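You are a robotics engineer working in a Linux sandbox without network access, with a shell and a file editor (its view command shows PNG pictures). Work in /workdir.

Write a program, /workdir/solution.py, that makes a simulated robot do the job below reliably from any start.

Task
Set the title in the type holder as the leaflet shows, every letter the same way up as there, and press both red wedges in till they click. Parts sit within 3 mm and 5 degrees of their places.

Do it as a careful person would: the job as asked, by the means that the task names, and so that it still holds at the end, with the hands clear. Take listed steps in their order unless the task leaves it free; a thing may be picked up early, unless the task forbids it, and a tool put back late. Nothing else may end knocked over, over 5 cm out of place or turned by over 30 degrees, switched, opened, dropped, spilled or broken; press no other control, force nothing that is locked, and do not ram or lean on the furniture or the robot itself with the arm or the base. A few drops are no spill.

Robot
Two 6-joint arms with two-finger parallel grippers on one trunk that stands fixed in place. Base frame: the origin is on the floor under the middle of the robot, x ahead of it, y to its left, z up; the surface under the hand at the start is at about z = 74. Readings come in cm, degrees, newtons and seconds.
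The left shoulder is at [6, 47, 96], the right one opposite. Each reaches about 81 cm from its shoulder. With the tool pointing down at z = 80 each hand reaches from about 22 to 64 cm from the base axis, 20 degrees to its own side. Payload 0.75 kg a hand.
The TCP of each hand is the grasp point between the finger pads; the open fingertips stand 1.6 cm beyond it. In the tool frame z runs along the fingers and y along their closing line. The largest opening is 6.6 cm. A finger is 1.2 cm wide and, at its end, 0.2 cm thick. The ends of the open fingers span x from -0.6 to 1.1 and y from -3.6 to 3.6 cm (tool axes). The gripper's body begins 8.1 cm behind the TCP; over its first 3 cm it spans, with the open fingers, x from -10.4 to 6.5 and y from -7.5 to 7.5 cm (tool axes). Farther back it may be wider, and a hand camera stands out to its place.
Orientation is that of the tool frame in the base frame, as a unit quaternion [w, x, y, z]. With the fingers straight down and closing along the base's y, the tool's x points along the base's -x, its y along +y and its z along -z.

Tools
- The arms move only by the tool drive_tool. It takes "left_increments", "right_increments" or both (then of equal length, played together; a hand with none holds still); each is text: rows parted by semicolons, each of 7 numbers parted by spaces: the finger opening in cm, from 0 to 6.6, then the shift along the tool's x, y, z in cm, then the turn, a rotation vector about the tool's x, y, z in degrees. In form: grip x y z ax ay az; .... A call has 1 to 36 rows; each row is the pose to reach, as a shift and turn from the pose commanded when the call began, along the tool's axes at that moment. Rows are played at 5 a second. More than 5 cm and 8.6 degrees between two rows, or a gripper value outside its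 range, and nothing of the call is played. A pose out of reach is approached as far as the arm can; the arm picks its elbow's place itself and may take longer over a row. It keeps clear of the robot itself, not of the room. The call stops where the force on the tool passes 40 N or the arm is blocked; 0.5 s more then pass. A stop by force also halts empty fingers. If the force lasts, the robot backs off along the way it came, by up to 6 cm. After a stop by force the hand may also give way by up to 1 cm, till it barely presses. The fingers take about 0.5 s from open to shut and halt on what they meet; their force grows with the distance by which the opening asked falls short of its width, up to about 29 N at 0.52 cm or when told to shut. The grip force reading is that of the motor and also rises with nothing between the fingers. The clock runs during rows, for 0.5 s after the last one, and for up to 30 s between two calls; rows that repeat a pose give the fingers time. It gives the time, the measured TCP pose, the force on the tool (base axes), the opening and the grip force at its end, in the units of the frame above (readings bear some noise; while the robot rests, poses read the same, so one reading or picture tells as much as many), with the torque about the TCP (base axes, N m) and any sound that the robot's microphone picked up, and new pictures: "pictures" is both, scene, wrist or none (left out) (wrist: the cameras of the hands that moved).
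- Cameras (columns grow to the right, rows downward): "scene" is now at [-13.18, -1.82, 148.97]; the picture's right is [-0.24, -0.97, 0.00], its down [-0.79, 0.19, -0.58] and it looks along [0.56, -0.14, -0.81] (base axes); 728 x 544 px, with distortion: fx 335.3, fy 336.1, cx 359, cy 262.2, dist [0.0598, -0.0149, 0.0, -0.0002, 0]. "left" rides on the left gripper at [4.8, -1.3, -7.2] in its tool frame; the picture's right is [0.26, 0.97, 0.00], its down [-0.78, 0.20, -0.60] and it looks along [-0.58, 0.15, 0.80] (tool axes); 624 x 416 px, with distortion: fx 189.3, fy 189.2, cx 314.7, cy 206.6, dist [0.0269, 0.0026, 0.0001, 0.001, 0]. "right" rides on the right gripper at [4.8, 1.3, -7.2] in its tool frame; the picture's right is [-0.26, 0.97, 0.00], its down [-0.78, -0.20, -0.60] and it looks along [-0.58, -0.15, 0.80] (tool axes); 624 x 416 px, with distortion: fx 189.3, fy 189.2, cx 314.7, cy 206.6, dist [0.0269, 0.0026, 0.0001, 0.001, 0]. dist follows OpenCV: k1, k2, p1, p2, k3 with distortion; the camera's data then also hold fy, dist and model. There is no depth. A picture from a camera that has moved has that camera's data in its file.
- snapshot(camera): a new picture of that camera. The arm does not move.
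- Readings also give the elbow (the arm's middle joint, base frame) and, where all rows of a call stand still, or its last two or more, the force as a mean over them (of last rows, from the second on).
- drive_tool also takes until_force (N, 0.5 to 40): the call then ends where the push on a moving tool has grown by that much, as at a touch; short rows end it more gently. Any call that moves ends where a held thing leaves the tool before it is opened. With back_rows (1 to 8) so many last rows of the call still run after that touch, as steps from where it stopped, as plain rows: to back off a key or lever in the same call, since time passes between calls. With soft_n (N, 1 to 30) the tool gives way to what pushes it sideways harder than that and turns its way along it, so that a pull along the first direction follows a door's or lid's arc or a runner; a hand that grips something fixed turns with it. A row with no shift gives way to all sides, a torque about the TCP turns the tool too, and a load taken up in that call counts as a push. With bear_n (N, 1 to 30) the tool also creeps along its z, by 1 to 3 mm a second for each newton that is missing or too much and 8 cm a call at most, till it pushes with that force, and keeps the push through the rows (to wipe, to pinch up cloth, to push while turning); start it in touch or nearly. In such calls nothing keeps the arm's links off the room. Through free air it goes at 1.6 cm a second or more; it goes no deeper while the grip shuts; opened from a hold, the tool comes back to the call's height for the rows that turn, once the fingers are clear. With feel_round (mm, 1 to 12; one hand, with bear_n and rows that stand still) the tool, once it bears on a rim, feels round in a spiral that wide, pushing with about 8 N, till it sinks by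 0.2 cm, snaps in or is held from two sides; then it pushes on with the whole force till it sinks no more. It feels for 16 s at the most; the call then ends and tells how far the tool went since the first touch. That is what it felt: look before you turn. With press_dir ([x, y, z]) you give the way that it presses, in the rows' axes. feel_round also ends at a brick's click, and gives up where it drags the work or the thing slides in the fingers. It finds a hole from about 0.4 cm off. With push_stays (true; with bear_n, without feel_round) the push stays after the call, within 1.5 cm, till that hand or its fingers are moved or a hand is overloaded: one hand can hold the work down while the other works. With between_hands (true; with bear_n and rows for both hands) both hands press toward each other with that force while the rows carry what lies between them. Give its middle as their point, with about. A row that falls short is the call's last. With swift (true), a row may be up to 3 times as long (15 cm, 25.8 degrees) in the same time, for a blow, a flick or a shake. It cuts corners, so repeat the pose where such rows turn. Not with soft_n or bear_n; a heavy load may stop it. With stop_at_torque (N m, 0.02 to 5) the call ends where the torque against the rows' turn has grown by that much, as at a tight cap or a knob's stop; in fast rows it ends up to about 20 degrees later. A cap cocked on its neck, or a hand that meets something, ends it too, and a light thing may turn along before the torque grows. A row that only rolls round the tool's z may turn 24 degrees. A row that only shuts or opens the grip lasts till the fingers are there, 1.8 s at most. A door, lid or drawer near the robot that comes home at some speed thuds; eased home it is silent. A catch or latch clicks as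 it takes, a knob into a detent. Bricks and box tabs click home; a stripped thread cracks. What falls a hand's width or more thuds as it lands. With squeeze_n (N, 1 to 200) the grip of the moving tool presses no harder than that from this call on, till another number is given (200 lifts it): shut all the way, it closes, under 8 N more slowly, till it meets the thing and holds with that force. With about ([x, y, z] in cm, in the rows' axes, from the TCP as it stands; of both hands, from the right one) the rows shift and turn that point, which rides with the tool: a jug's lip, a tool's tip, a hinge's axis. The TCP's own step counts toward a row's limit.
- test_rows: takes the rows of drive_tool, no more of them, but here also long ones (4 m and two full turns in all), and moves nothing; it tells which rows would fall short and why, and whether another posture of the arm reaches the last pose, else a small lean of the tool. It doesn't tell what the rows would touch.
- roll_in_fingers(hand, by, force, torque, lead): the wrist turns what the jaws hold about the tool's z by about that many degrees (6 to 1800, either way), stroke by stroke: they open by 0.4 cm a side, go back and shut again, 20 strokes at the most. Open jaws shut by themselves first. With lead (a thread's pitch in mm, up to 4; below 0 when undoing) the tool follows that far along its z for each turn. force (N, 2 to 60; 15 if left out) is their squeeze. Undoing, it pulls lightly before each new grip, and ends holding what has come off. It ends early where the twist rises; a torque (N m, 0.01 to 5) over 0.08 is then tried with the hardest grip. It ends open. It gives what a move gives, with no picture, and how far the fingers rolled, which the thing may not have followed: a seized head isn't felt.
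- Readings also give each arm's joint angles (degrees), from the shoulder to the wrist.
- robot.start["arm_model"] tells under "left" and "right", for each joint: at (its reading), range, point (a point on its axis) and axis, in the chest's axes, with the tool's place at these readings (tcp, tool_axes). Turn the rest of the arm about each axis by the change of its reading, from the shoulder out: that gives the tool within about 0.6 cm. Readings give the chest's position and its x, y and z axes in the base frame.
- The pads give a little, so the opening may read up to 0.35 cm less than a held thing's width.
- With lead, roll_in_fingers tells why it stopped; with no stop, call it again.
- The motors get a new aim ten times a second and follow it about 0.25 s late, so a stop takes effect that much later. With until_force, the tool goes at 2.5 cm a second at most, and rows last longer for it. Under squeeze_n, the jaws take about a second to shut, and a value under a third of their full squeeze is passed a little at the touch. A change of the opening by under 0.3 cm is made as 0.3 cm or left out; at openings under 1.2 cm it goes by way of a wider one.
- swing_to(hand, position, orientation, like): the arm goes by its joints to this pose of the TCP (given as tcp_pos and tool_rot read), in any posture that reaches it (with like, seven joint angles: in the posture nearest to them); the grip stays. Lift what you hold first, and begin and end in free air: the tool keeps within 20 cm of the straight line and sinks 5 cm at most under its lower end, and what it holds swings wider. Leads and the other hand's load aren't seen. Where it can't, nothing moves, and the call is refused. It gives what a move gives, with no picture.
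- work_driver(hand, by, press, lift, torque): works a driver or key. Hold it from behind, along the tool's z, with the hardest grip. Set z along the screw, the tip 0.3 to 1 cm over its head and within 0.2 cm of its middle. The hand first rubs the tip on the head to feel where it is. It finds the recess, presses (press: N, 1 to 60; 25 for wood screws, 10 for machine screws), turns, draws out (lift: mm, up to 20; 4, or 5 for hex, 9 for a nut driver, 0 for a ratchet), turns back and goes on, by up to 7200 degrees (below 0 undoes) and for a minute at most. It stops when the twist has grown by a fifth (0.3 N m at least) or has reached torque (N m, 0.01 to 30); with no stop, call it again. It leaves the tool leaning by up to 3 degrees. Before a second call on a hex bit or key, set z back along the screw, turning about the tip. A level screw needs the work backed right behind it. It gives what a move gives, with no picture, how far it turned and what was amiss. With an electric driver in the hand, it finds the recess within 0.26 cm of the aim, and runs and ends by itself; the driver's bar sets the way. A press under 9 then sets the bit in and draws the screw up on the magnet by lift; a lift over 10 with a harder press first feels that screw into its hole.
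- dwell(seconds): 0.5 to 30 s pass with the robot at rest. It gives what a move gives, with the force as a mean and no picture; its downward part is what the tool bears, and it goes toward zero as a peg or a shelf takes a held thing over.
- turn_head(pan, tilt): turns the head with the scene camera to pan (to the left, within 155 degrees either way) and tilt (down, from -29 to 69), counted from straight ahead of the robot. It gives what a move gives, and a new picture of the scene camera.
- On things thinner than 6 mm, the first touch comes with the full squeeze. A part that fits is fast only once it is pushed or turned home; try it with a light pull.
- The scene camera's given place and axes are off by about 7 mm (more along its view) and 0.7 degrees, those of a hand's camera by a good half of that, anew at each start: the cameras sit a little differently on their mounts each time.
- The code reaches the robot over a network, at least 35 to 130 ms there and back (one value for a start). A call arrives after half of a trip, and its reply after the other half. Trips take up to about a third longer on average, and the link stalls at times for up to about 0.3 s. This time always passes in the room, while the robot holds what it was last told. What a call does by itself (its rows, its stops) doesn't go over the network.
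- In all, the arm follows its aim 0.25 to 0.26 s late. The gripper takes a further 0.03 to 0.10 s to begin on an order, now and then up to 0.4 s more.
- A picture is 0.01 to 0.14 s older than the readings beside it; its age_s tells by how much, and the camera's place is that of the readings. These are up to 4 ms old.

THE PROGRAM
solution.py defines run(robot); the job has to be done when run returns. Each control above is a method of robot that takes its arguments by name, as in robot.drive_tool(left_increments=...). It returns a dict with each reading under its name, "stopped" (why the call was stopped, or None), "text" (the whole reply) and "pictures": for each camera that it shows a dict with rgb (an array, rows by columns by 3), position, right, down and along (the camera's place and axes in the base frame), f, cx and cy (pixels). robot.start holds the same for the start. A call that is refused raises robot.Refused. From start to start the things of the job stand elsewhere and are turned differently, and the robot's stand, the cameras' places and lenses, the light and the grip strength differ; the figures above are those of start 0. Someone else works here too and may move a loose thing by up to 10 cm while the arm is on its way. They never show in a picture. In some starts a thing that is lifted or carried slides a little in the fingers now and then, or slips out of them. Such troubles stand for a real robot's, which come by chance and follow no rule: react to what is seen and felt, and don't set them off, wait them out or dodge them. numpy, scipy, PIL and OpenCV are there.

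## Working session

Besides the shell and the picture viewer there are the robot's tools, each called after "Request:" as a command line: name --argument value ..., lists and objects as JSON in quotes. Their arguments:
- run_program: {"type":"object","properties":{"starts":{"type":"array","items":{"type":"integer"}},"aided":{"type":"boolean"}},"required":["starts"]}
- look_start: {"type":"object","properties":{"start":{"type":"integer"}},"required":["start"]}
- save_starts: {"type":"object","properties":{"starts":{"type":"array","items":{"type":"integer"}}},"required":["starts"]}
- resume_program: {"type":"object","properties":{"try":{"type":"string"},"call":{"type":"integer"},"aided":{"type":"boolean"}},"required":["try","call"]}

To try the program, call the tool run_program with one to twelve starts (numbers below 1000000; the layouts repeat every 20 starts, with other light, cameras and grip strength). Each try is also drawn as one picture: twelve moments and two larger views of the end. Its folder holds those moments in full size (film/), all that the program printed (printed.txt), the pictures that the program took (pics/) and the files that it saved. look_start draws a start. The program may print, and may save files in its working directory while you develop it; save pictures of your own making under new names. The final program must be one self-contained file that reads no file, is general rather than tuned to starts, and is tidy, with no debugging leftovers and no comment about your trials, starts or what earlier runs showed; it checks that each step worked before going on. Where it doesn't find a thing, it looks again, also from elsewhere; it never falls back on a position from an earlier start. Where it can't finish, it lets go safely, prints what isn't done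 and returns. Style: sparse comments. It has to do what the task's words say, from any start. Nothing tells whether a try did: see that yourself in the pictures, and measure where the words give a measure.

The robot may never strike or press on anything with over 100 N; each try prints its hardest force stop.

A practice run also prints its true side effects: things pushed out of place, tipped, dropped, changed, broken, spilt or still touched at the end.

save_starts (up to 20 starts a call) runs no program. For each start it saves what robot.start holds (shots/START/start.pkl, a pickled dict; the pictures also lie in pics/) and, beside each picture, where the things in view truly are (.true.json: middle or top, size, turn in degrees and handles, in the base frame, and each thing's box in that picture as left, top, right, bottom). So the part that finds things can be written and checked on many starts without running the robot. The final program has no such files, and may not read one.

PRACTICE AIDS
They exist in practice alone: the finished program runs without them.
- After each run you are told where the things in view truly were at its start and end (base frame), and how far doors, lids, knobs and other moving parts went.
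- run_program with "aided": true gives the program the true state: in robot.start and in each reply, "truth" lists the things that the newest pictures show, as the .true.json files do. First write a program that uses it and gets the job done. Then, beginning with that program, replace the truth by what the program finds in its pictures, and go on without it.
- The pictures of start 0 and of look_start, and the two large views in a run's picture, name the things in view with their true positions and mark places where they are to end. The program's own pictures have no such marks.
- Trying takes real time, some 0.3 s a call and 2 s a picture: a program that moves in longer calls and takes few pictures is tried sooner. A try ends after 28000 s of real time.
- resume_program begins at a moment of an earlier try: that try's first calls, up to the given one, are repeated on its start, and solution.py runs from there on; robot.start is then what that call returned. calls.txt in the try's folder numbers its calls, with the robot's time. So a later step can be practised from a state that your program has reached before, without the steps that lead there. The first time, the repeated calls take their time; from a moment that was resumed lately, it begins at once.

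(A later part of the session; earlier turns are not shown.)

View /workdir/v/g0.png

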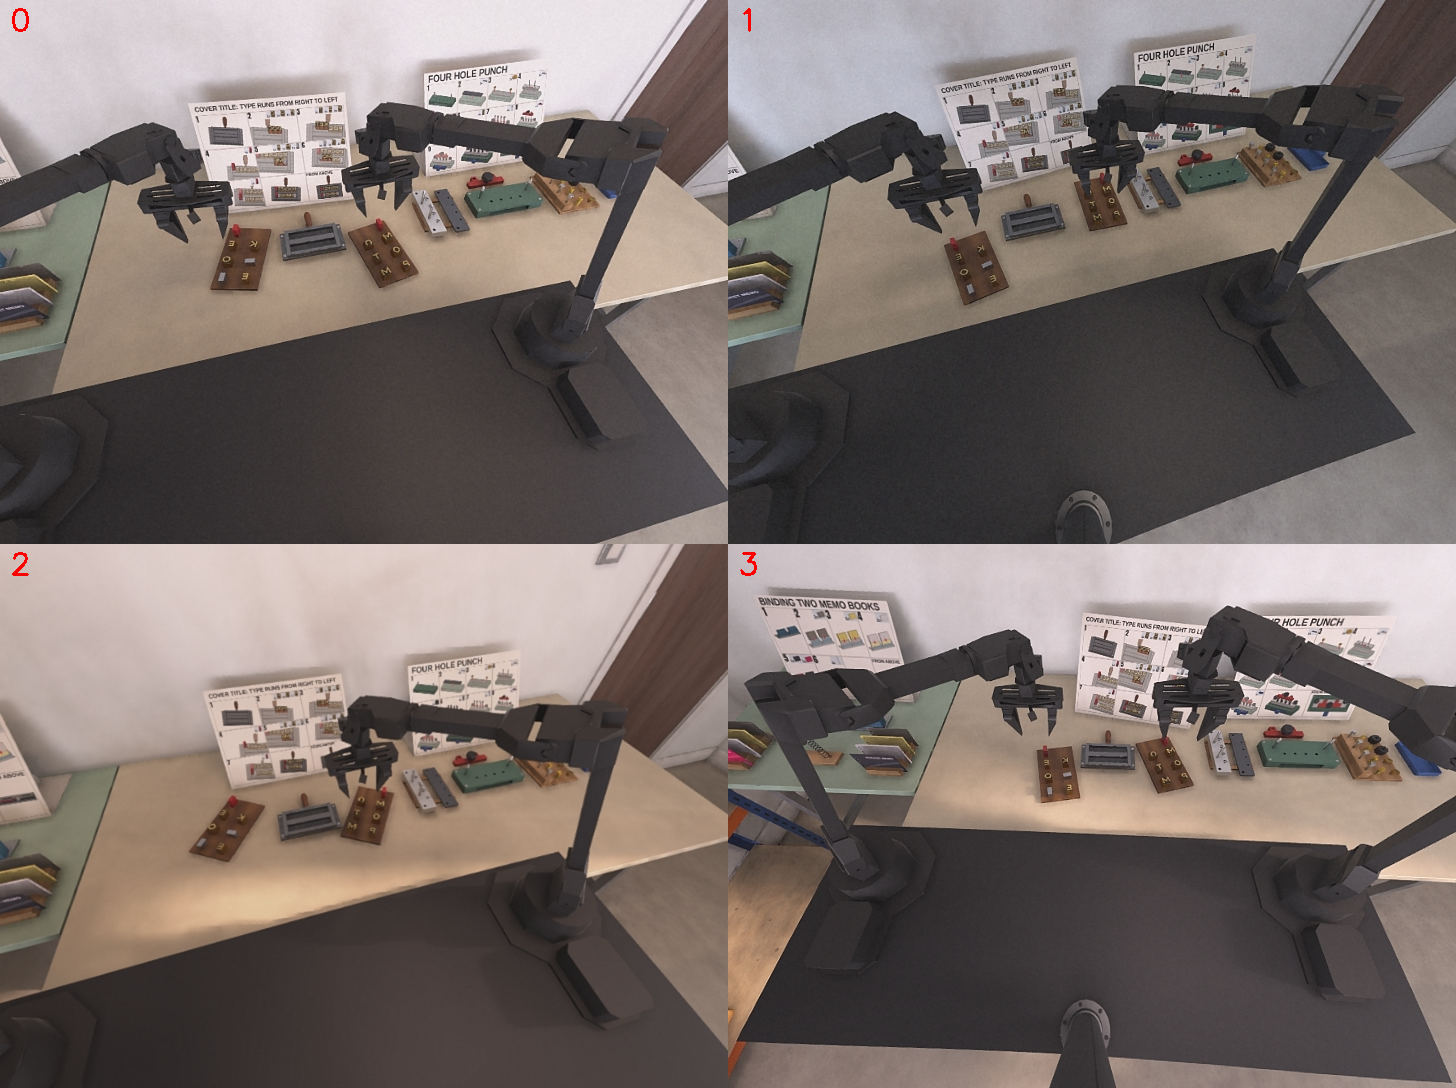

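View /workdir/v/g4.png

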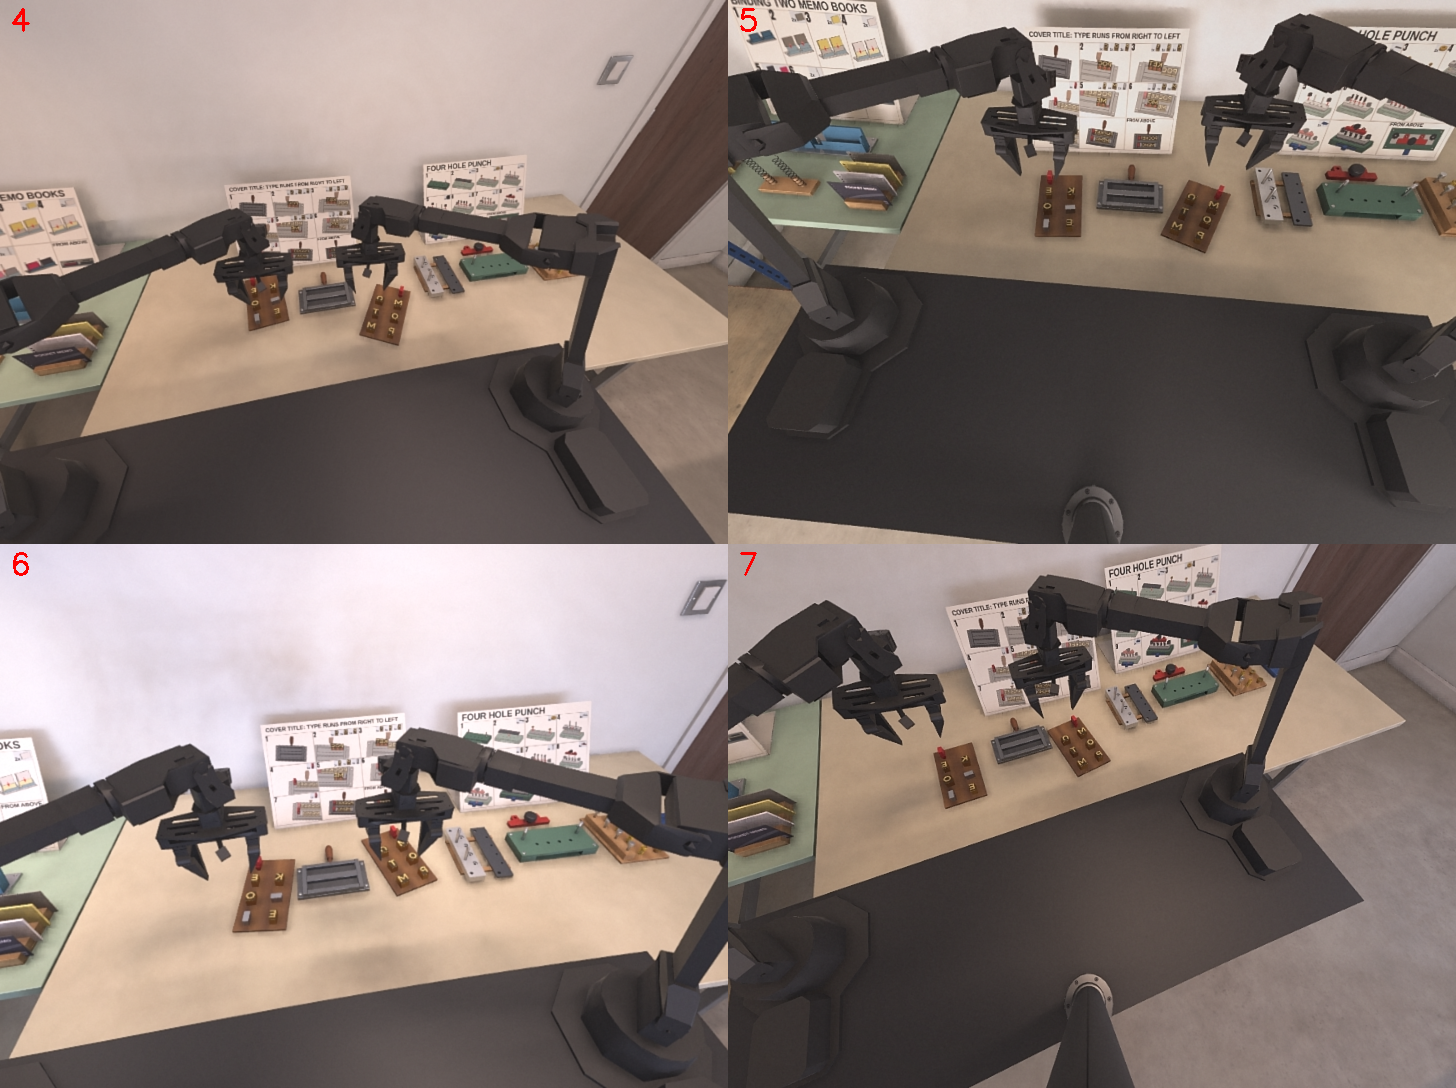

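```bash
cd /workdir; python3 -c "
import json, numpy as np, pickle
for i in range(20):
    T={}
    for c in ['scene','left','right']:
        for x in json.load(open(f'shots/{i}/pics/000_{c}.true.json'))['things']:
            T[(x['name'],tuple(x['centre']))]=x
    t=list(T.values())
    s=pickle.load(open(f'shots/{i}/start.pkl','rb'))
    print(i,sorted(set(x['name'] for x in t)-{'brass letter','type spacer','locking wedge','type galley'}), s['left_tcp_pos'],s['right_tcp_pos'],s['chest position'],s['head pan, tilt'])
    if i>5: continue
    for g in [x for x in t if x['name']=='type galley']:
        a=np.radians(g['yaw']);R=np.array([[np.cos(a),np.sin(a)],[-np.sin(a),np.cos(a)]])
        o=[]
        for x in t:
            if x['name'] in ('brass letter','type spacer','locking wedge'):
                d=R@(np.array(x['centre'][:2])-g['centre'][:2])
                if abs(d[0])<7 and abs(d[1])<11: o.append((round(d[1],1),round(d[0],1),x['size'][0],(x['yaw']-g['yaw']+180)%360-180))
        print('   ',g['centre'],g['yaw'],[tuple(float(v) for v in z) for z in sorted(o)])
"
```

```text
0 [] [38.1, 16.88, 97.55] [37.24, -18.84, 97.74] [-0.01, -0.0, 95.99] [-13.6, 54.5]
    [42.4, -22.5, 74.4] -79.0 [(-8.0, -3.0, 2.4, 2.0), (-8.0, 3.0, 1.7, 0.0), (-2.7, -3.0, 1.8, 3.0), (-2.7, 3.0, 2.2, 92.0), (2.7, -2.9, 2.0, 88.0), (2.7, 3.1, 2.4, 5.0), (8.1, 3.1, 1.4, 0.0)]
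    [49.3, 15.6, 74.4] -105.0 [(-8.0, -2.9, 1.3, 0.0), (-8.0, 3.1, 1.6, 0.0), (-2.7, -3.0, 2.2, 4.0), (-2.6, 3.0, 1.3, -86.0), (2.7, -3.0, 1.6, 0.0), (2.8, 3.0, 1.9, -5.0), (8.0, -3.1, 1.4, -4.0)]
1 [] [33.33, 11.86, 99.32] [35.85, -21.27, 97.52] [-0.0, -0.01, 96.0] [-16.2, 57.4]
    [39.5, 14.2, 74.4] -79.0 [(-8.1, -3.0, 1.3, 0.0), (-8.0, 3.0, 1.6, 0.0), (-2.8, -3.0, 2.2, 4.0), (-2.7, 3.0, 1.3, -86.0), (2.6, -3.0, 1.6, 0.0), (2.7, 3.0, 1.9, -5.0), (8.0, -3.0, 1.4, -4.0)]
    [52.8, -26.0, 74.4] -92.0 [(-8.0, -3.0, 2.4, 2.0), (-8.0, 3.0, 1.7, 0.0), (-2.7, -3.0, 1.8, 3.0), (-2.7, 3.0, 2.2, 92.0), (2.7, -3.0, 2.0, 88.0), (2.7, 3.0, 2.4, 5.0), (8.0, 3.0, 1.4, 0.0)]
2 ['front cover', 'ruled block'] [32.56, 71.51, 97.12] [37.94, -17.29, 97.29] [-0.01, -0.0, 96.0] [-15.6, 48.6]
3 [] [38.84, 15.32, 97.8] [30.78, -17.34, 105.81] [0.0, 0.01, 95.99] [3.0, 59.2]
    [43.1, 12.2, 74.4] -79.0 [(-8.0, -3.0, 1.3, 0.0), (-8.0, 3.0, 1.6, 0.0), (-2.7, -3.0, 2.2, 4.0), (-2.7, 3.0, 1.3, -86.0), (2.7, -3.0, 1.6, 0.0), (2.7, 3.0, 1.9, -5.0), (7.9, -3.0, 1.4, -4.0)]
    [48.4, -22.4, 74.4] -73.0 [(-8.0, -3.1, 2.4, 2.0), (-7.9, 3.0, 1.7, 0.0), (-2.7, 2.9, 2.2, 92.0), (-2.6, -3.0, 1.8, 3.0), (2.7, -3.0, 2.0, 88.0), (2.8, 2.9, 2.4, 5.0), (8.1, 3.0, 1.4, 0.0)]
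4 [] [33.76, 10.45, 98.95] [32.81, -13.05, 98.48] [-0.0, -0.01, 96.01] [-11.9, 44.4]
    [41.2, -22.1, 74.4] -118.0 [(-7.9, -3.0, 2.4, 2.0), (-7.9, 3.0, 1.7, 0.0), (-2.7, -3.0, 1.8, 3.0), (-2.7, 3.0, 2.2, 92.0), (2.7, -3.0, 2.0, 88.0), (2.7, 3.0, 2.4, 5.0), (8.0, 3.0, 1.4, 0.0)]
    [53.7, 15.6, 74.4] -82.0 [(-8.1, -3.1, 1.3, 0.0), (-8.1, 2.9, 1.6, 0.0), (-2.7, -3.0, 2.2, 4.0), (-2.7, 2.9, 1.3, -86.0), (2.6, 3.0, 1.9, -5.0), (2.7, -3.1, 1.6, 0.0), (8.0, -3.0, 1.4, -4.0)]
5 [] [32.08, 14.95, 101.46] [36.63, -20.08, 102.33] [-0.01, -0.02, 96.01] [5.6, 60.1]
    [45.9, -21.8, 74.4] -112.0 [(-8.0, -3.1, 2.4, 2.0), (-8.0, 2.9, 1.7, 0.0), (-2.7, 2.9, 2.2, 92.0), (-2.6, -3.0, 1.8, 3.0), (2.7, 3.0, 2.4, 5.0), (2.8, -3.1, 2.0, 88.0), (8.0, 3.0, 1.4, 0.0)]
    [46.0, 15.0, 74.4] -85.0 [(-8.0, -3.0, 1.3, 0.0), (-8.0, 3.0, 1.6, 0.0), (-2.7, -2.9, 2.2, 4.0), (-2.7, 3.0, 1.3, -86.0), (2.7, 3.1, 1.9, -5.0), (2.8, -3.0, 1.6, 0.0), (8.0, -3.0, 1.4, -4.0)]
6 [] [32.52, 13.72, 103.61] [31.74, -15.54, 103.76] [-0.01, 0.0, 96.0] [-8.5, 40.6]
7 [] [32.25, 14.61, 105.72] [32.73, -13.17, 103.41] [0.01, -0.0, 96.0] [-21.0, 61.8]
8 [] [33.77, 10.37, 97.94] [38.07, -23.07, 98.86] [-0.0, 0.01, 95.98] [-4.2, 51.5]
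9 [] [27.14, 10.15, 106.8] [26.78, -10.74, 107.55] [-0.01, 0.02, 96.0] [-8.5, 48.9]
10 ['guide block'] [26.39, 12.05, 107.1] [36.72, -19.87, 103.56] [0.0, -0.01, 96.01] [-0.9, 48.8]
11 ['punch pin'] [32.56, 13.76, 99.06] [32.0, -72.16, 99.13] [0.0, -0.01, 96.0] [11.7, 46.1]
12 [] [33.1, 12.39, 98.82] [32.7, -13.16, 105.09] [0.01, 0.02, 96.0] [-2.8, 46.0]
13 [] [33.04, 12.62, 100.26] [36.46, -20.32, 99.94] [-0.0, -0.02, 96.01] [11.2, 51.0]
14 ['parts board', 'punch pin'] [26.38, 11.99, 107.58] [32.14, -72.17, 105.43] [-0.01, -0.01, 96.0] [4.6, 43.1]
15 [] [33.13, 12.46, 102.74] [36.74, -19.91, 103.69] [-0.0, -0.01, 96.01] [-15.1, 60.0]
16 ['guide block'] [26.69, 11.32, 107.72] [36.34, -20.43, 98.93] [-0.0, 0.01, 95.99] [9.8, 59.4]
17 [] [32.13, 14.77, 102.3] [31.8, -15.3, 103.59] [0.0, 0.0, 96.02] [-15.2, 54.3]
18 ['guide block'] [27.16, 10.08, 106.08] [37.19, -18.87, 98.63] [0.01, 0.01, 96.0] [-16.3, 41.9]
19 [] [33.0, 12.51, 97.88] [32.39, -14.04, 99.75] [-0.01, 0.01, 95.99] [-13.5, 48.4]
```

View /workdir/v/g8.png

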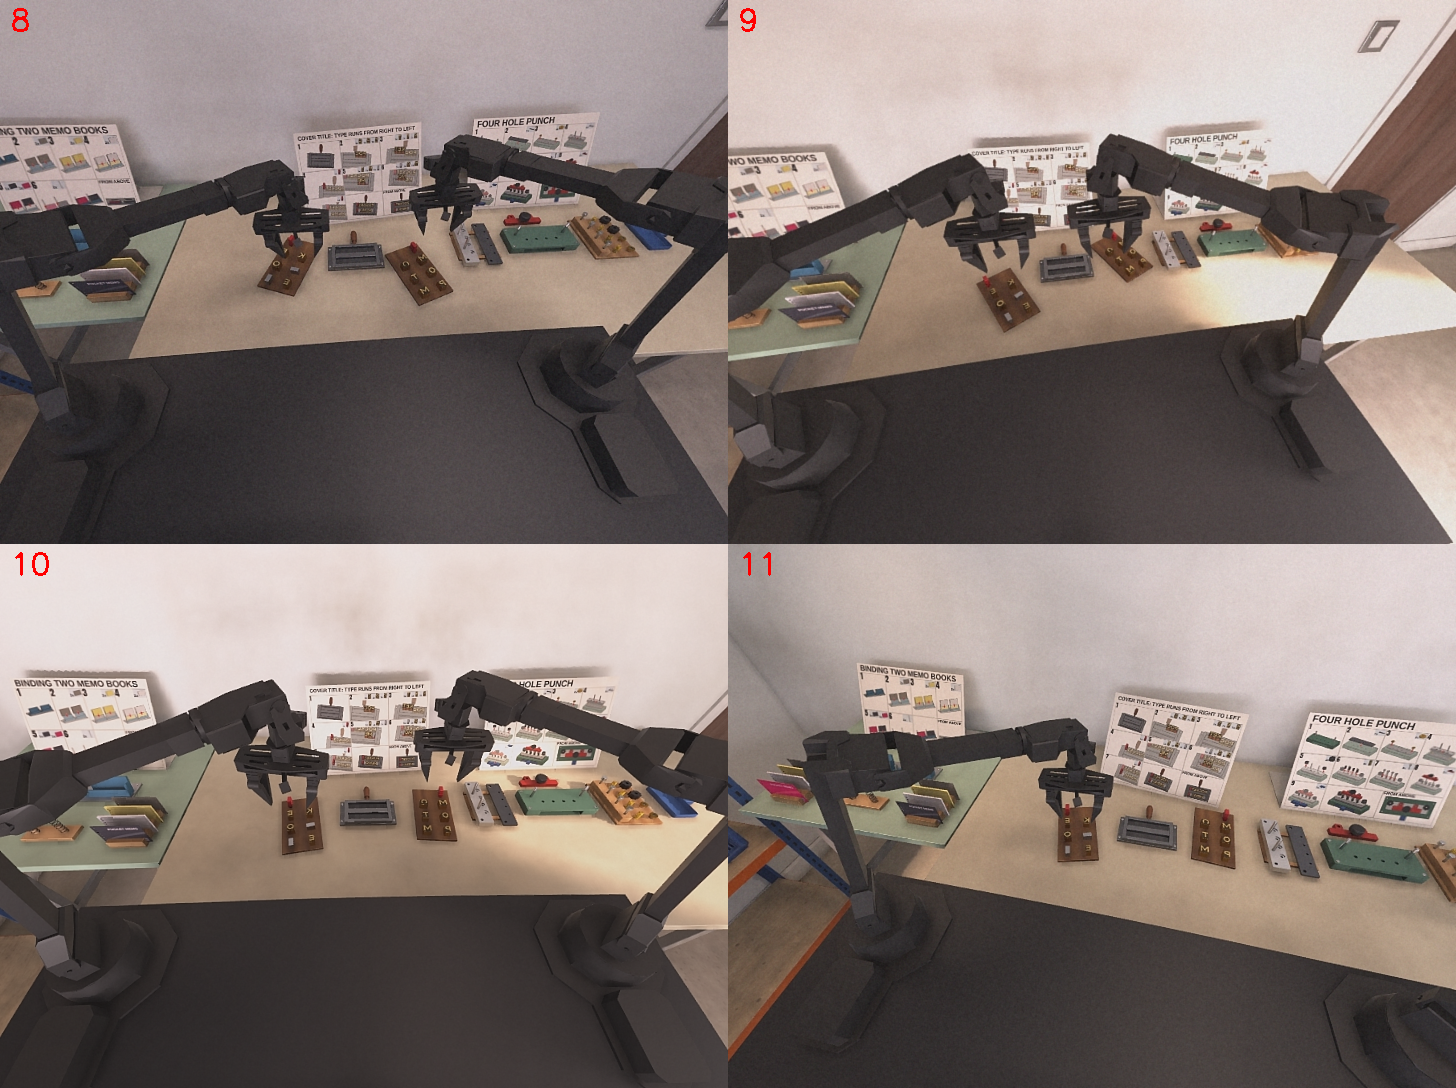

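View /workdir/v/g12.png

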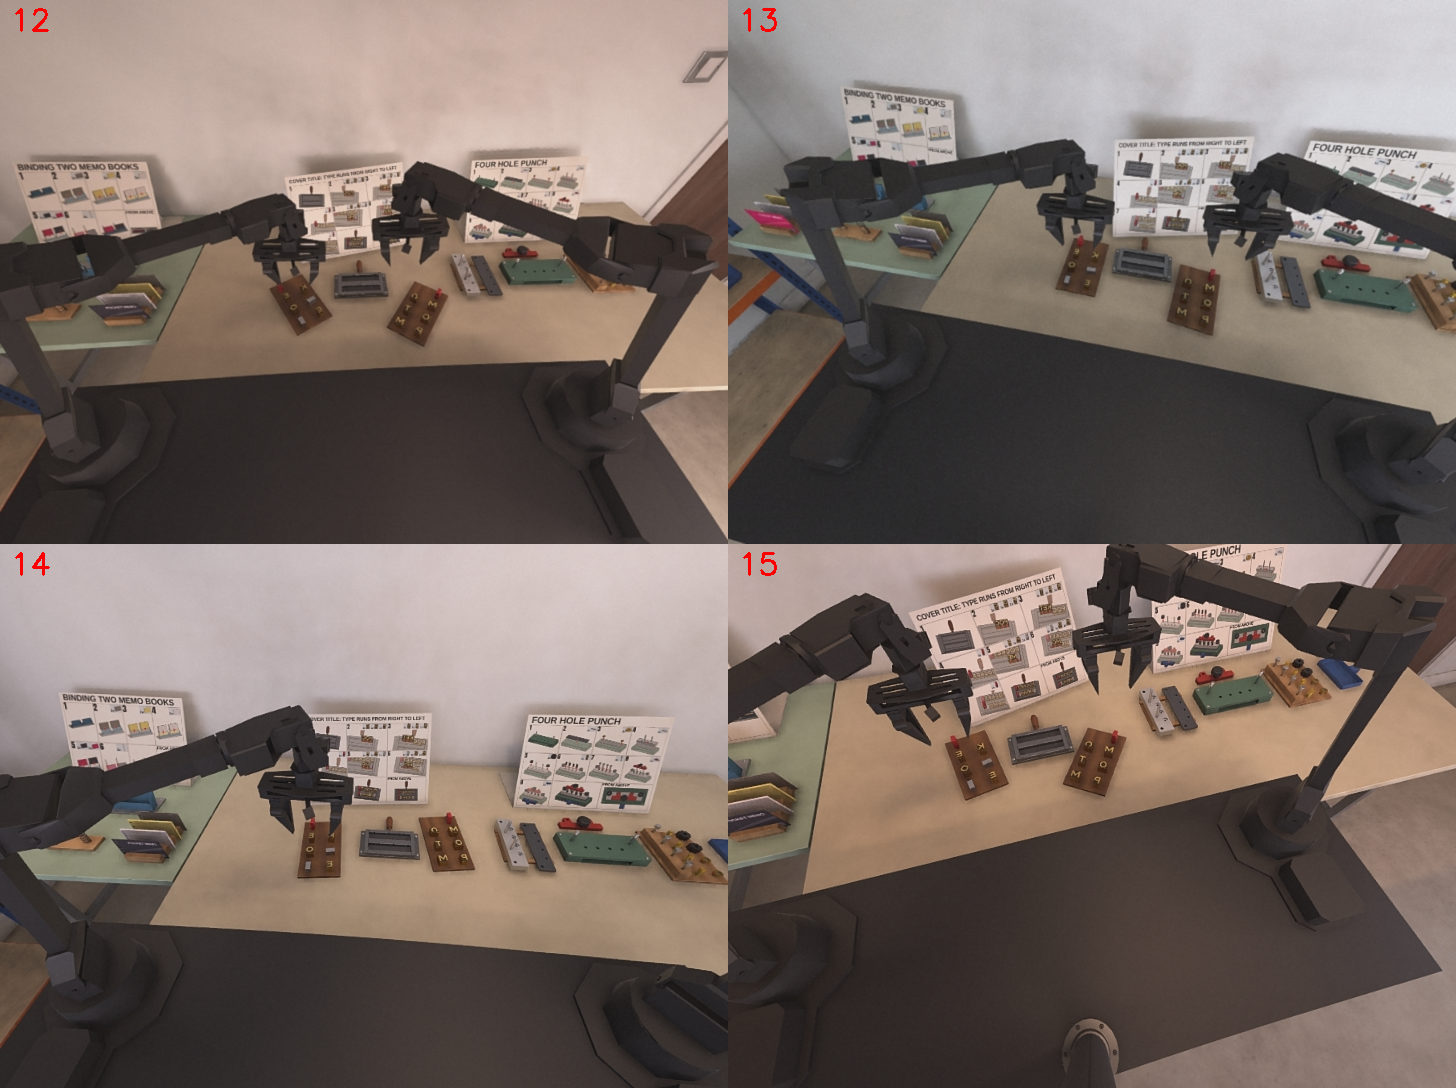

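View /workdir/v/g16.png

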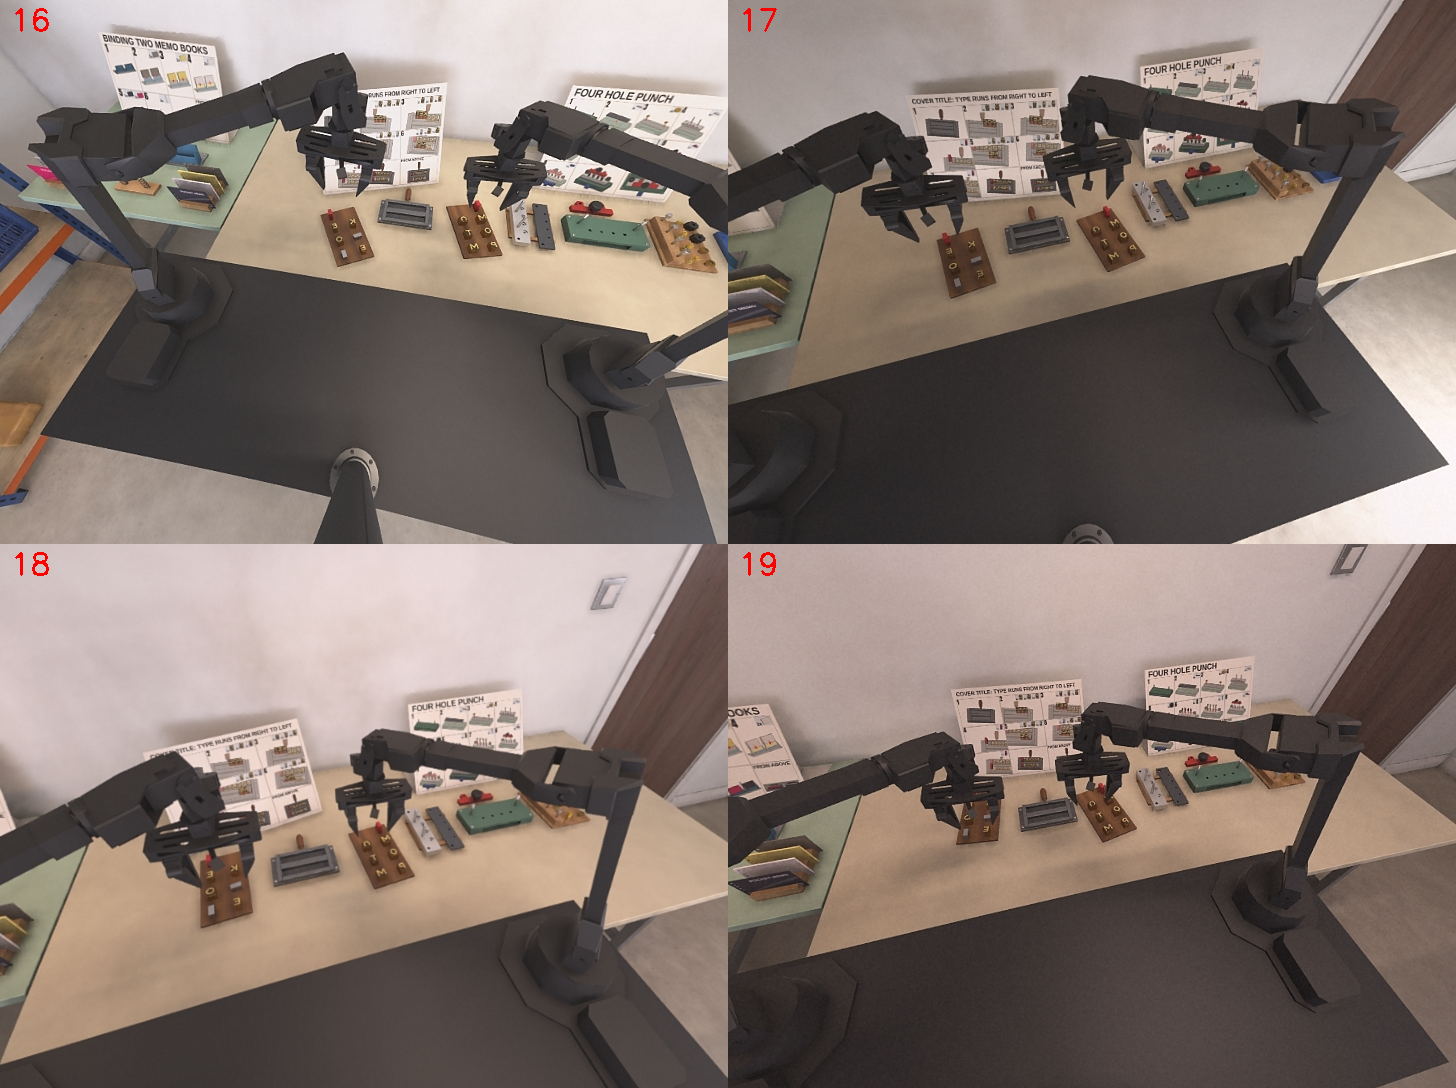

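```bash
cd /workdir; mkdir -p dev; cat > dev/geo.py <<'E'
import numpy as np, cv2, json, pickle
def rays(p, uv):
    K=np.array([[p['f'],0,p['cx']],[0,p['fy'],p['cy']],[0,0,1.]])
    n=cv2.undistortPoints(np.array(uv,float).reshape(-1,1,2),K,np.array(p['dist'],float)).reshape(-1,2)
    R=np.array([p['right'],p['down'],p['along']]).T
    return np.c_[n,np.ones(len(n))]@R.T
def onz(p,uv,z):
    d=rays(p,uv); o=np.array(p['position'])
    return o+d*((z-o[2])/d[:,2:3])
E
python3 -c "
import sys; sys.path.insert(0,'dev')
from geo import *
p=json.load(open('shots/0/pics/000_scene.json'))
f=lambda a:np.array(a)/5+[170,80]
print(onz(p,f([[300,668],[915,595]]),74))
print(onz(p,f([[565,905],[880,848]]),74))
print(onz(p,f([[550,770],[848,718],[880,838],[565,893]]),74.6))
print(onz(p,f([[590,765],[813,730],[830,820],[605,862]]),76))
print(rays(p,f([[92,115],[875,62]])))
"
cat > solution.py <<'E'
import numpy as np, pickle, time, os, sys
from scipy.spatial.transform import Rotation as Rot

def quat(q): return Rot.from_quat([q[1],q[2],q[3],q[0]]).as_matrix()
def rv(v): return Rot.from_rotvec(np.radians(v)).as_matrix()
DOWN=np.diag([-1.,1,-1])
LOG=[]
class Arm:
    def __init__(s,robot,side):
        s.r=robot; s.side=side; s.last=robot.start
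        s.p,s.R=s.read(); s.grip=6.6
    def read(s): return np.array(s.last[s.side+'_tcp_pos']),quat(s.last[s.side+'_tool_rot'])
    def go(s,p,R,grip=None,step=2.0,turn=6,hold=2,pictures=None,tag='',**kw):
        if grip is not None: s.grip=grip
        d=s.R.T@(np.array(p)-s.p); a=Rot.from_matrix(s.R.T@R).as_rotvec(degrees=True)
        n=int(max(1,np.ceil(np.linalg.norm(d)/step),np.ceil(np.linalg.norm(a)/turn)))
        n=min(n,36-hold)
        rows=['%.2f '%s.grip+' '.join('%.3f'%v for v in np.r_[d,a]*min(1,(i+1)/n)) for i in range(n+hold)]
        if pictures: kw['pictures']=pictures
        s.last=s.r.drive_tool(**{s.side+'_increments':';'.join(rows)},**kw)
        s.p,s.R=np.array(p,float),R
        q,Q=s.read()
        print(tag,s.side,'t',s.last['time_s'],'cmd',s.p.round(2),'err',(q-s.p).round(2),Rot.from_matrix(Q@R.T).as_rotvec(degrees=True).round(1),'F',s.last[s.side+'_ft_force'],s.last['stopped'],s.last[s.side+'_joint angles'])
        LOG.append(dict(tag=tag,side=s.side,cmd=(s.p.copy(),s.R.copy()),reply=s.last))
        return s.last
def run(robot):
    print(os.getcwd(),sys.version, [a for a in dir(robot) if not a.startswith('_')])
    L,Rr=Arm(robot,'left'),Arm(robot,'right')
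    L.go([36,30,98],DOWN)
    for y in (-14,-6,2):
        for z,x in ((98,60),(88,57)):
            Rr.go([x,y,z],rv([0,-35,0])@DOWN,pictures='wrist',tag='leaf')
    print(Rr.last['text'])
    Rr.go([47,-4,92],DOWN,pictures='wrist',tag='hold')
    for x,y,z in ((47,-4,86),(50,-4,82),(50,0,82),(50,-8,82),(54,-4,82)):
        Rr.go([x,y,z],DOWN,pictures='wrist',tag='hold')
    Rr.go([48,-4,85],rv([0,0,90])@DOWN,pictures='wrist',tag='hold')
    Rr.go([48,-4,82],rv([0,0,90])@DOWN,pictures='wrist',tag='hold')
    Rr.go([48,-4,85],DOWN)
    Rr.go([48,-4,85],rv([0,0,-90])@DOWN,pictures='wrist',tag='hold')
    Rr.go([48,-4,82],rv([0,0,-90])@DOWN,pictures='wrist',tag='hold')
    Rr.go([48,-4,85],DOWN)
    Rr.go([50,-23,84],DOWN,pictures='wrist',tag='galley')
    Rr.go([40,-23,82],DOWN,pictures='both',tag='galley')
    Rr.go([40,-23,82],DOWN,grip=2.5,hold=5,pictures='wrist',tag='galley')
    Rr.go([40,-23,82],DOWN,grip=0,hold=5,pictures='wrist',tag='galley')
    pickle.dump(LOG,open('log.pkl','wb'))
E
```

```text
[[ 65.60449259  19.26609104  74.        ]
 [ 63.1028436  -18.4039261   74.        ]]
[[ 44.1473984    5.72217189  74.        ]
 [ 43.92835467 -11.92216766  74.        ]]
[[ 53.49551766   5.44951502  74.6       ]
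 [ 53.40212537 -12.08028819  74.6       ]
 [ 44.16313627 -11.99315712  74.6       ]
 [ 44.49815175   5.57402983  74.6       ]]
[[52.08466679  3.07812033 76.        ]
 [51.71758447 -9.73076349 76.        ]
 [44.97562779 -9.37229447 76.        ]
 [44.99257662  3.10245137 76.        ]]
[[ 1.0474715   0.25640157 -0.54525069]
 [ 0.96830375 -0.19299446 -0.52438637]]
```

```bash
cd /workdir; sed -i 's/((98,60),(88,57))/((96,59),(86,56))/' solution.py
```

```text
(no output)
```

Request:
run_program --starts '[0]' --aided true

```text
start 0: the program ran to its end; ended at 54 s after 23 calls; force stops 1, the hardest at 53 N; side effects: w type galley1 is still touched; w type is still touched; picture: runs/002_start0/film.png
truly, at the start (base frame, cm): brass letter middle [35.1, -27.0, 76.0], turned -79.0 degrees; brass letter middle [47.5, 19.2, 76.0], turned -101.0 degrees; brass letter middle [44.5, -19.1, 76.0], turned 9.0 degrees; brass letter middle [51.2, 12.0, 76.0], turned -110.0 degrees; brass letter middle [40.8, 14.7, 76.0], turned -105.0 degrees; brass letter middle [39.2, -20.1, 76.0], turned -76.0 degrees; type spacer middle [46.0, 13.4, 75.7], turned 169.0 degrees; brass letter middle [34.0, -21.1, 76.0], turned -77.0 degrees; brass letter middle [52.7, 17.8, 76.0], turned -105.0 degrees; brass letter middle [45.6, -25.0, 76.0], turned -74.0 degrees; brass letter middle [40.3, -26.0, 76.0], turned 13.0 degrees; type spacer middle [42.3, 20.5, 75.7], turned -105.0 degrees; locking wedge middle [57.8, 16.5, 76.4], turned -109.0 degrees; locking wedge middle [50.9, -24.0, 76.4], turned -79.0 degrees; type galley middle [42.4, -22.5, 74.4], turned -79.0 degrees; type galley middle [49.3, 15.6, 74.4], turned -105.0 degrees
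truly, at the end (base frame, cm): brass letter middle [35.1, -27.1, 76.0], turned -80.0 degrees; brass letter middle [47.5, 19.2, 76.0], turned -101.0 degrees; brass letter middle [35.8, -21.3, 76.0], turned -13.0 degrees; brass letter middle [51.2, 12.0, 76.0], turned -110.0 degrees; brass letter middle [40.8, 14.7, 76.0], turned -105.0 degrees; brass letter middle [33.9, -19.2, 76.0], turned -103.0 degrees; type spacer middle [46.0, 13.4, 75.7], turned 169.0 degrees; brass letter middle [32.0, -21.5, 76.0], turned -59.0 degrees; brass letter middle [52.7, 17.8, 76.0], turned -105.0 degrees; brass letter middle [44.8, -30.6, 75.2], turned 90.0 degrees; brass letter middle [36.7, -24.7, 76.0], turned -2.0 degrees; type spacer middle [42.3, 20.5, 75.7], turned -105.0 degrees; locking wedge middle [57.8, 16.5, 76.4], turned -109.0 degrees; locking wedge middle [50.8, -24.0, 76.4], turned -79.0 degrees; type galley middle [42.4, -22.6, 74.4], turned -79.0 degrees; guide block middle [53.0, -40.2, 78.3], turned 0.0 degrees
, 0.0, 1.0]]
head pan, tilt: [-13.6, 54.5]
hold right t 18.9 cmd [47. -4. 92.] err [-2.22 -4.58 -6.96] [-0.6  0.6  0.2] F [4.7, 4.4, -1.3] None [44.7, 46.4, 0.0, 57.9, 0.1, 76.6, 44.5]
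hold right t 20.5 cmd [47. -4. 86.] err [-1.83 -4.2  -5.4 ] [ 0.3 -0.2  0.2] F [-0.8, -0.2, 1.5] None [44.7, 49.9, 0.0, 60.0, 0.1, 69.8, 44.5]
hold right t 22.1 cmd [50. -4. 82.] err [-2.6  -3.72 -4.28] [0.5 0.2 1.3] F [-11.9, -9.8, 13.9] None [43.3, 57.6, 0.0, 50.7, 0.6, 71.6, 41.7]
hold right t 23.5 cmd [50.  0. 82.] err [-1.18 -5.27 -5.31] [-0.1  0.1 -0.3] F [-6.6, -8.7, 5.2] None [44.2, 69.2, 0.0, 29.3, 0.1, 81.6, 44.5]
hold right t 25.0 cmd [50. -8. 82.] err [-2.15  1.47 -4.61] [ 4.8 -3.7  1.8] F [-2.4, -2.8, -1.8] stopped in row 5 (right hand): the force on the tool passed its limit at 53 N (the readings are from after the stop); the commanded pose is now the measured one [43.7, 55.8, 0.0, 55.1, 1.3, 63.2, 41.2]
hold right t 26.2 cmd [54. -4. 82.] err [-3.65  0.67 -2.87] [ 5.2 -4.   1.9] F [-11.4, -10.6, 4.0] None [44.2, 68.6, 0.0, 26.1, 1.0, 78.9, 42.0]
hold right t 30.2 cmd [48. -4. 85.] err [-3.44 -0.42 -5.59] [ 4.  -3.2  1.5] F [3.0, 3.0, -1.6] None [47.7, 52.6, 0.0, 57.2, 0.4, 65.2, -44.0]
hold right t 31.6 cmd [48. -4. 82.] err [-3.23 -0.17 -4.21] [ 4.5 -3.6  1.6] F [-4.5, -6.4, 1.0] None [47.7, 54.3, 0.0, 57.2, 0.4, 62.8, -44.1]
 right t 35.6 cmd [48. -4. 85.] err [-3.54 -0.46 -5.63] [ 3.8 -3.1  1.9] F [6.1, 4.8, -1.3] None [47.8, 52.5, 0.0, 57.4, 0.4, 65.1, 45.5]
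hold right t 39.5 cmd [48. -4. 85.] err [-3.61 -0.47 -5.53] [ 3.9 -3.1  2.4] F [1.9, 2.3, -1.7] None [47.8, 52.2, 0.0, 57.9, 0.5, 64.9, 135.2]
hold right t 40.9 cmd [48. -4. 82.] err [-3.35 -0.15 -4.4 ] [ 4.5 -3.6  2.3] F [-5.1, -4.5, 1.2] None [47.8, 54.3, 0.0, 57.7, 0.5, 62.2, 135.2]
 right t 45.0 cmd [48. -4. 85.] err [-3.67 -0.54 -5.79] [ 3.4 -2.9  1.6] F [-0.3, -0.2, -1.4] None [47.8, 52.7, 0.0, 57.3, 0.3, 65.5, 46.0]
galley right t 47.9 cmd [ 50. -23.  84.] err [-2.99  0.64 -6.32] [ 4.7 -3.3  2.3] F [3.9, 3.1, -0.6] None [29.9, 36.8, 0.0, 92.3, 3.7, 45.9, 25.1]
galley right t 50.1 cmd [ 40. -23.  82.] err [-0.36  0.51 -4.75] [ 6.9 -6.9  0.5] F [7.8, 0.3, 14.1] None [35.2, 27.3, 0.0, 112.8, 3.5, 30.4, 31.8]
galley right t 52.2 cmd [ 40. -23.  82.] err [-0.92  1.41 -4.58] [ 7.2 -7.   1.5] F [4.7, 3.1, 16.6] None [36.7, 27.0, 0.0, 112.9, 3.5, 30.3, 32.3]
galley right t 54.2 cmd [ 40. -23.  82.] err [-1.92  0.97 -5.5 ] [ 6.1 -5.6  2. ] F [1.6, 2.1, 8.9] None [37.1, 27.7, 0.0, 114.0, 3.3, 30.3, 32.3]
```

```bash
cd /workdir; ls runs/002_start0 runs/002_start0/pics | head -80; head -14 runs/002_start0/printed.txt; cat runs/002_start0/calls.txt | cut -c1-200 | head -12; python3 -c "
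import pickle
L=pickle.load(open('runs/002_start0/log.pkl','rb'))
for l in L[1:8]: print(l['reply']['text'][:330]); print('--')
print(L[5]['reply'].keys())
print(L[5]['reply']['text'])
"
```

```text
runs/002_start0:
calls.txt
film
film.png
log.pkl
pics
printed.txt
solution.py

runs/002_start0/pics:
000_left.json
000_left.png
000_right.json
000_right.png
000_scene.json
000_scene.png
002_right.json
002_right.png
004_right.json
004_right.png
005_right.json
005_right.png
006_right.json
006_right.png
008_right.json
008_right.png
009_right.json
009_right.png
010_right.json
010_right.png
012_right.json
012_right.png
013_right.json
013_right.png
014_right.json
014_right.png
015_right.json
015_right.png
017_right.json
017_right.png
018_right.json
018_right.png
020_right.json
020_right.png
023_right.json
023_right.png
024_right.json
024_right.png
027_right.json
027_right.png
029_right.json
029_right.png
029_scene.json
029_scene.png
030_right.json
030_right.png
031_right.json
031_right.png
/workdir/runs/002_start0 3.13.15 (main, Aug  5 2026, 12:25:43) [GCC 15.3.0] ['Refused', 'start']
 left t 2.4 cmd [36. 30. 98.] err [ 0.2  -0.34 -0.06] [0.  0.1 0. ] F [3.5, -2.3, 0.3] None [29.8, 0.0, 0.0, 105.6, 0.1, 74.4, 29.8]
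leaf right t 5.8 cmd [ 59. -14.  96.] err [-0.13  0.15  0.04] [-0.3  0.4  0.5] F [-2.3, -3.5, -0.4] None [38.6, 38.4, 0.0, 58.0, -24.6, 57.8, 46.4]
leaf right t 8.0 cmd [ 56. -14.  86.] err [ 0.27 -0.11  0.6 ] [ 0.2 -0.3 -0.2] F [-0.1, -0.6, 1.6] None [40.3, 39.2, 0.0, 75.6, -33.9, 42.0, 61.4]
leaf right t 10.7 cmd [59. -6. 96.] err [-0.07 -0.46 -0.88] [-0.9  1.  -0.4] F [-2.3, -3.4, -0.6] None [44.4, 61.3, 0.0, 16.1, -24.3, 78.7, 44.1]
leaf right t 12.9 cmd [56. -6. 86.] err [ 0.36 -0.61 -1.37] [-1.1  1.  -0.2] F [5.9, 6.4, -0.9] None [46.1, 53.4, 0.0, 51.9, -30.5, 54.6, 59.4]
leaf right t 14.3 cmd [59.  2. 96.] err [-1.43 -5.18 -5.74] [-0.2  0.2 -0.4] F [-2.7, -2.8, -0.3] None [47.6, 66.0, 0.0, 16.6, -26.2, 74.3, 49.8]
leaf right t 16.5 cmd [56.  2. 86.] err [-1.76 -4.84 -6.34] [-0.4  0.3 -0.1] F [2.1, 2.5, 0.8] None [50.2, 61.0, 0.0, 47.1, -33.4, 53.5, 66.0]
time_s: 16.5
left_tcp_pos: [36.1, 29.79, 97.91]
left_tool_rot: [-0.001, 0.0, 1.0, 0.0]
left_ft_force: [1.9, -1.3, -0.3]
left_mean force: [1.99, -1.63, -0.1]
left_wrist_torque: [-0.01, 0.04, 0.04]
1 2.4 s drive_tool
2 5.8 s drive_tool
3 8.0 s drive_tool
4 10.7 s drive_tool
5 12.9 s drive_tool
6 14.3 s drive_tool
7 16.5 s drive_tool
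8 18.9 s drive_tool
9 20.5 s drive_tool
10 22.1 s drive_tool
11 23.5 s drive_tool
12 25.0 s drive_tool
time_s: 5.8
left_tcp_pos: [36.17, 29.7, 97.92]
left_tool_rot: [-0.001, 0.0, 1.0, 0.0]
left_ft_force: [3.2, -2.0, 0.0]
left_mean force: [2.97, -2.16, 0.65]
left_wrist_torque: [0.01, 0.05, 0.06]
left_finger_gap: 6.59
left_grip_force: 0.1
left_joint angles: [29.8, -0.1, 0.0, 105.7, 0.1, 74.4, 29.7]
left_elbow: [11.11, 44.12, 125.98
--
time_s: 8.0
left_tcp_pos: [36.13, 29.73, 97.91]
left_tool_rot: [-0.001, 0.0, 1.0, 0.0]
left_ft_force: [2.4, -2.4, -0.1]
left_mean force: [2.43, -1.75, -0.04]
left_wrist_torque: [0.03, 0.06, 0.05]
left_finger_gap: 6.59
left_grip_force: 0.1
left_joint angles: [29.8, -0.1, 0.0, 105.8, 0.1, 74.4, 29.7]
left_elbow: [11.11, 44.12, 125
--
time_s: 10.7
left_tcp_pos: [36.12, 29.75, 97.91]
left_tool_rot: [-0.001, 0.0, 1.0, 0.0]
left_ft_force: [2.2, -1.2, 0.8]
left_mean force: [2.44, -1.52, 0.05]
left_wrist_torque: [0.02, 0.04, 0.03]
left_finger_gap: 6.59
left_grip_force: 0.1
left_joint angles: [29.8, -0.1, 0.0, 105.8, 0.1, 74.4, 29.7]
left_elbow: [11.11, 44.12, 125.
--
time_s: 12.9
left_tcp_pos: [36.1, 29.76, 97.91]
left_tool_rot: [-0.001, 0.0, 1.0, 0.0]
left_ft_force: [2.4, -2.1, -0.2]
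left_mean force: [2.4, -1.47, 0.08]
left_wrist_torque: [0.01, 0.02, 0.02]
left_finger_gap: 6.59
left_grip_force: 0.1
left_joint angles: [29.8, -0.2, 0.0, 105.9, 0.1, 74.4, 29.7]
left_elbow: [11.11, 44.12, 125.9
--
time_s: 14.3
left_tcp_pos: [36.1, 29.77, 97.91]
left_tool_rot: [-0.001, 0.0, 1.0, 0.0]
left_ft_force: [1.4, -1.5, 0.3]
left_wrist_torque: [-0.02, 0.0, 0.03]
left_finger_gap: 6.59
left_grip_force: 0.0
left_joint angles: [29.8, -0.2, 0.0, 105.9, 0.1, 74.4, 29.7]
left_elbow: [11.11, 44.12, 125.98]
right_tcp_pos: [57.57, -3.18, 90.2
--
time_s: 16.5
left_tcp_pos: [36.1, 29.79, 97.91]
left_tool_rot: [-0.001, 0.0, 1.0, 0.0]
left_ft_force: [1.9, -1.3, -0.3]
left_mean force: [1.99, -1.63, -0.1]
left_wrist_torque: [-0.01, 0.04, 0.04]
left_finger_gap: 6.59
left_grip_force: 0.0
left_joint angles: [29.8, -0.2, 0.0, 105.9, 0.0, 74.4, 29.7]
left_elbow: [11.11, 44.12, 125
--
time_s: 18.9
left_tcp_pos: [36.09, 29.8, 97.91]
left_tool_rot: [-0.001, 0.0, 1.0, 0.0]
left_ft_force: [1.7, -1.8, 0.1]
left_mean force: [1.89, -0.81, -0.12]
left_wrist_torque: [-0.02, 0.03, 0.02]
left_finger_gap: 6.59
left_grip_force: 0.0
left_joint angles: [29.7, -0.2, 0.0, 106.0, 0.0, 74.4, 29.7]
left_elbow: [11.11, 44.12, 125
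--
dict_keys(['stopped', 'text', 'time_s', 'left_tcp_pos', 'left_tool_rot', 'left_ft_force', 'left_wrist_torque', 'left_finger_gap', 'left_grip_force', 'left_joint angles', 'left_elbow', 'right_tcp_pos', 'right_tool_rot', 'right_ft_force', 'right_wrist_torque', 'right_finger_gap', 'right_grip_force', 'right_joint angles', 'right_elbow', 'right hand out of reach, approached as far as the arm can', "right joints allow a turn about the tool's z of", 'chest position', 'chest axes', 'head pan, tilt', 'truth', 'pictures'])
time_s: 14.3
left_tcp_pos: [36.1, 29.77, 97.91]
left_tool_rot: [-0.001, 0.0, 1.0, 0.0]
left_ft_force: [1.4, -1.5, 0.3]
left_wrist_torque: [-0.02, 0.0, 0.03]
left_finger_gap: 6.59
left_grip_force: 0.0
left_joint angles: [29.8, -0.2, 0.0, 105.9, 0.1, 74.4, 29.7]
left_elbow: [11.11, 44.12, 125.98]
right_tcp_pos: [57.57, -3.18, 90.26]
right_tool_rot: [0.299, 0.003, 0.954, -0.003]
right_ft_force: [-2.7, -2.8, -0.3]
right_wrist_torque: [0.0, -0.02, -0.02]
right_finger_gap: 6.59
right_grip_force: 0.0
right_joint angles: [47.6, 66.0, 0.0, 16.6, -26.2, 74.3, 49.8]
right_elbow: [26.1, -25.0, 102.78]
right hand out of reach, approached as far as the arm can: row 4 (row 4: the arm is stretched; short by 2.3 cm and 0.0 degrees)
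right joints allow a turn about the tool's z of: [120.0, -220.0]
chest position: [-0.01, -0.0, 95.99]
chest axes: [[1.0, 0.0, 0.0], [0.0, 1.0, 0.0], [0.0, 0.0, 1.0]]
head pan, tilt: [-13.6, 54.5]
```

```bash
cd /workdir; cat > dev/m.py <<'E'
import sys, cv2, numpy as np
# m.py out scale cols files...   (prefix r: rotates by 180)
out,sc,cols=sys.argv[1],float(sys.argv[2]),int(sys.argv[3])
ims=[]
for f in sys.argv[4:]:
    rot=f.startswith('r:'); f=f[2:] if rot else f
    crop=None
    if '@' in f: f,c=f.split('@'); crop=[int(x) for x in c.split(',')]
    im=cv2.imread(f)
    if crop: im=im[crop[1]:crop[3],crop[0]:crop[2]]
    if rot: im=im[::-1,::-1]
    im=cv2.resize(im,None,fx=sc,fy=sc,interpolation=cv2.INTER_CUBIC)
    cv2.putText(im,f.split('/')[-1][:-4],(5,18),0,.55,(0,255,255),1)
    ims.append(im)
h=max(i.shape[0] for i in ims); w=max(i.shape[1] for i in ims)
ims=[cv2.copyMakeBorder(i,0,h-i.shape[0],0,w-i.shape[1],cv2.BORDER_CONSTANT) for i in ims]
while len(ims)%cols: ims.append(ims[0]*0)
cv2.imwrite(out,np.vstack([np.hstack(ims[i:i+cols]) for i in range(0,len(ims),cols)]))
E
P=runs/002_start0/pics; python3 dev/m.py v/a.png 1.2 2 r:$P/002_right.png r:$P/004_right.png r:$P/005_right.png r:$P/006_right.png r:$P/008_right.png r:$P/009_right.png
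python3 dev/m.py v/b.png 1.2 2 r:$P/010_right.png r:$P/012_right.png r:$P/013_right.png r:$P/018_right.png r:$P/023_right.png r:$P/031_right.png
```

```text
(no output)
```

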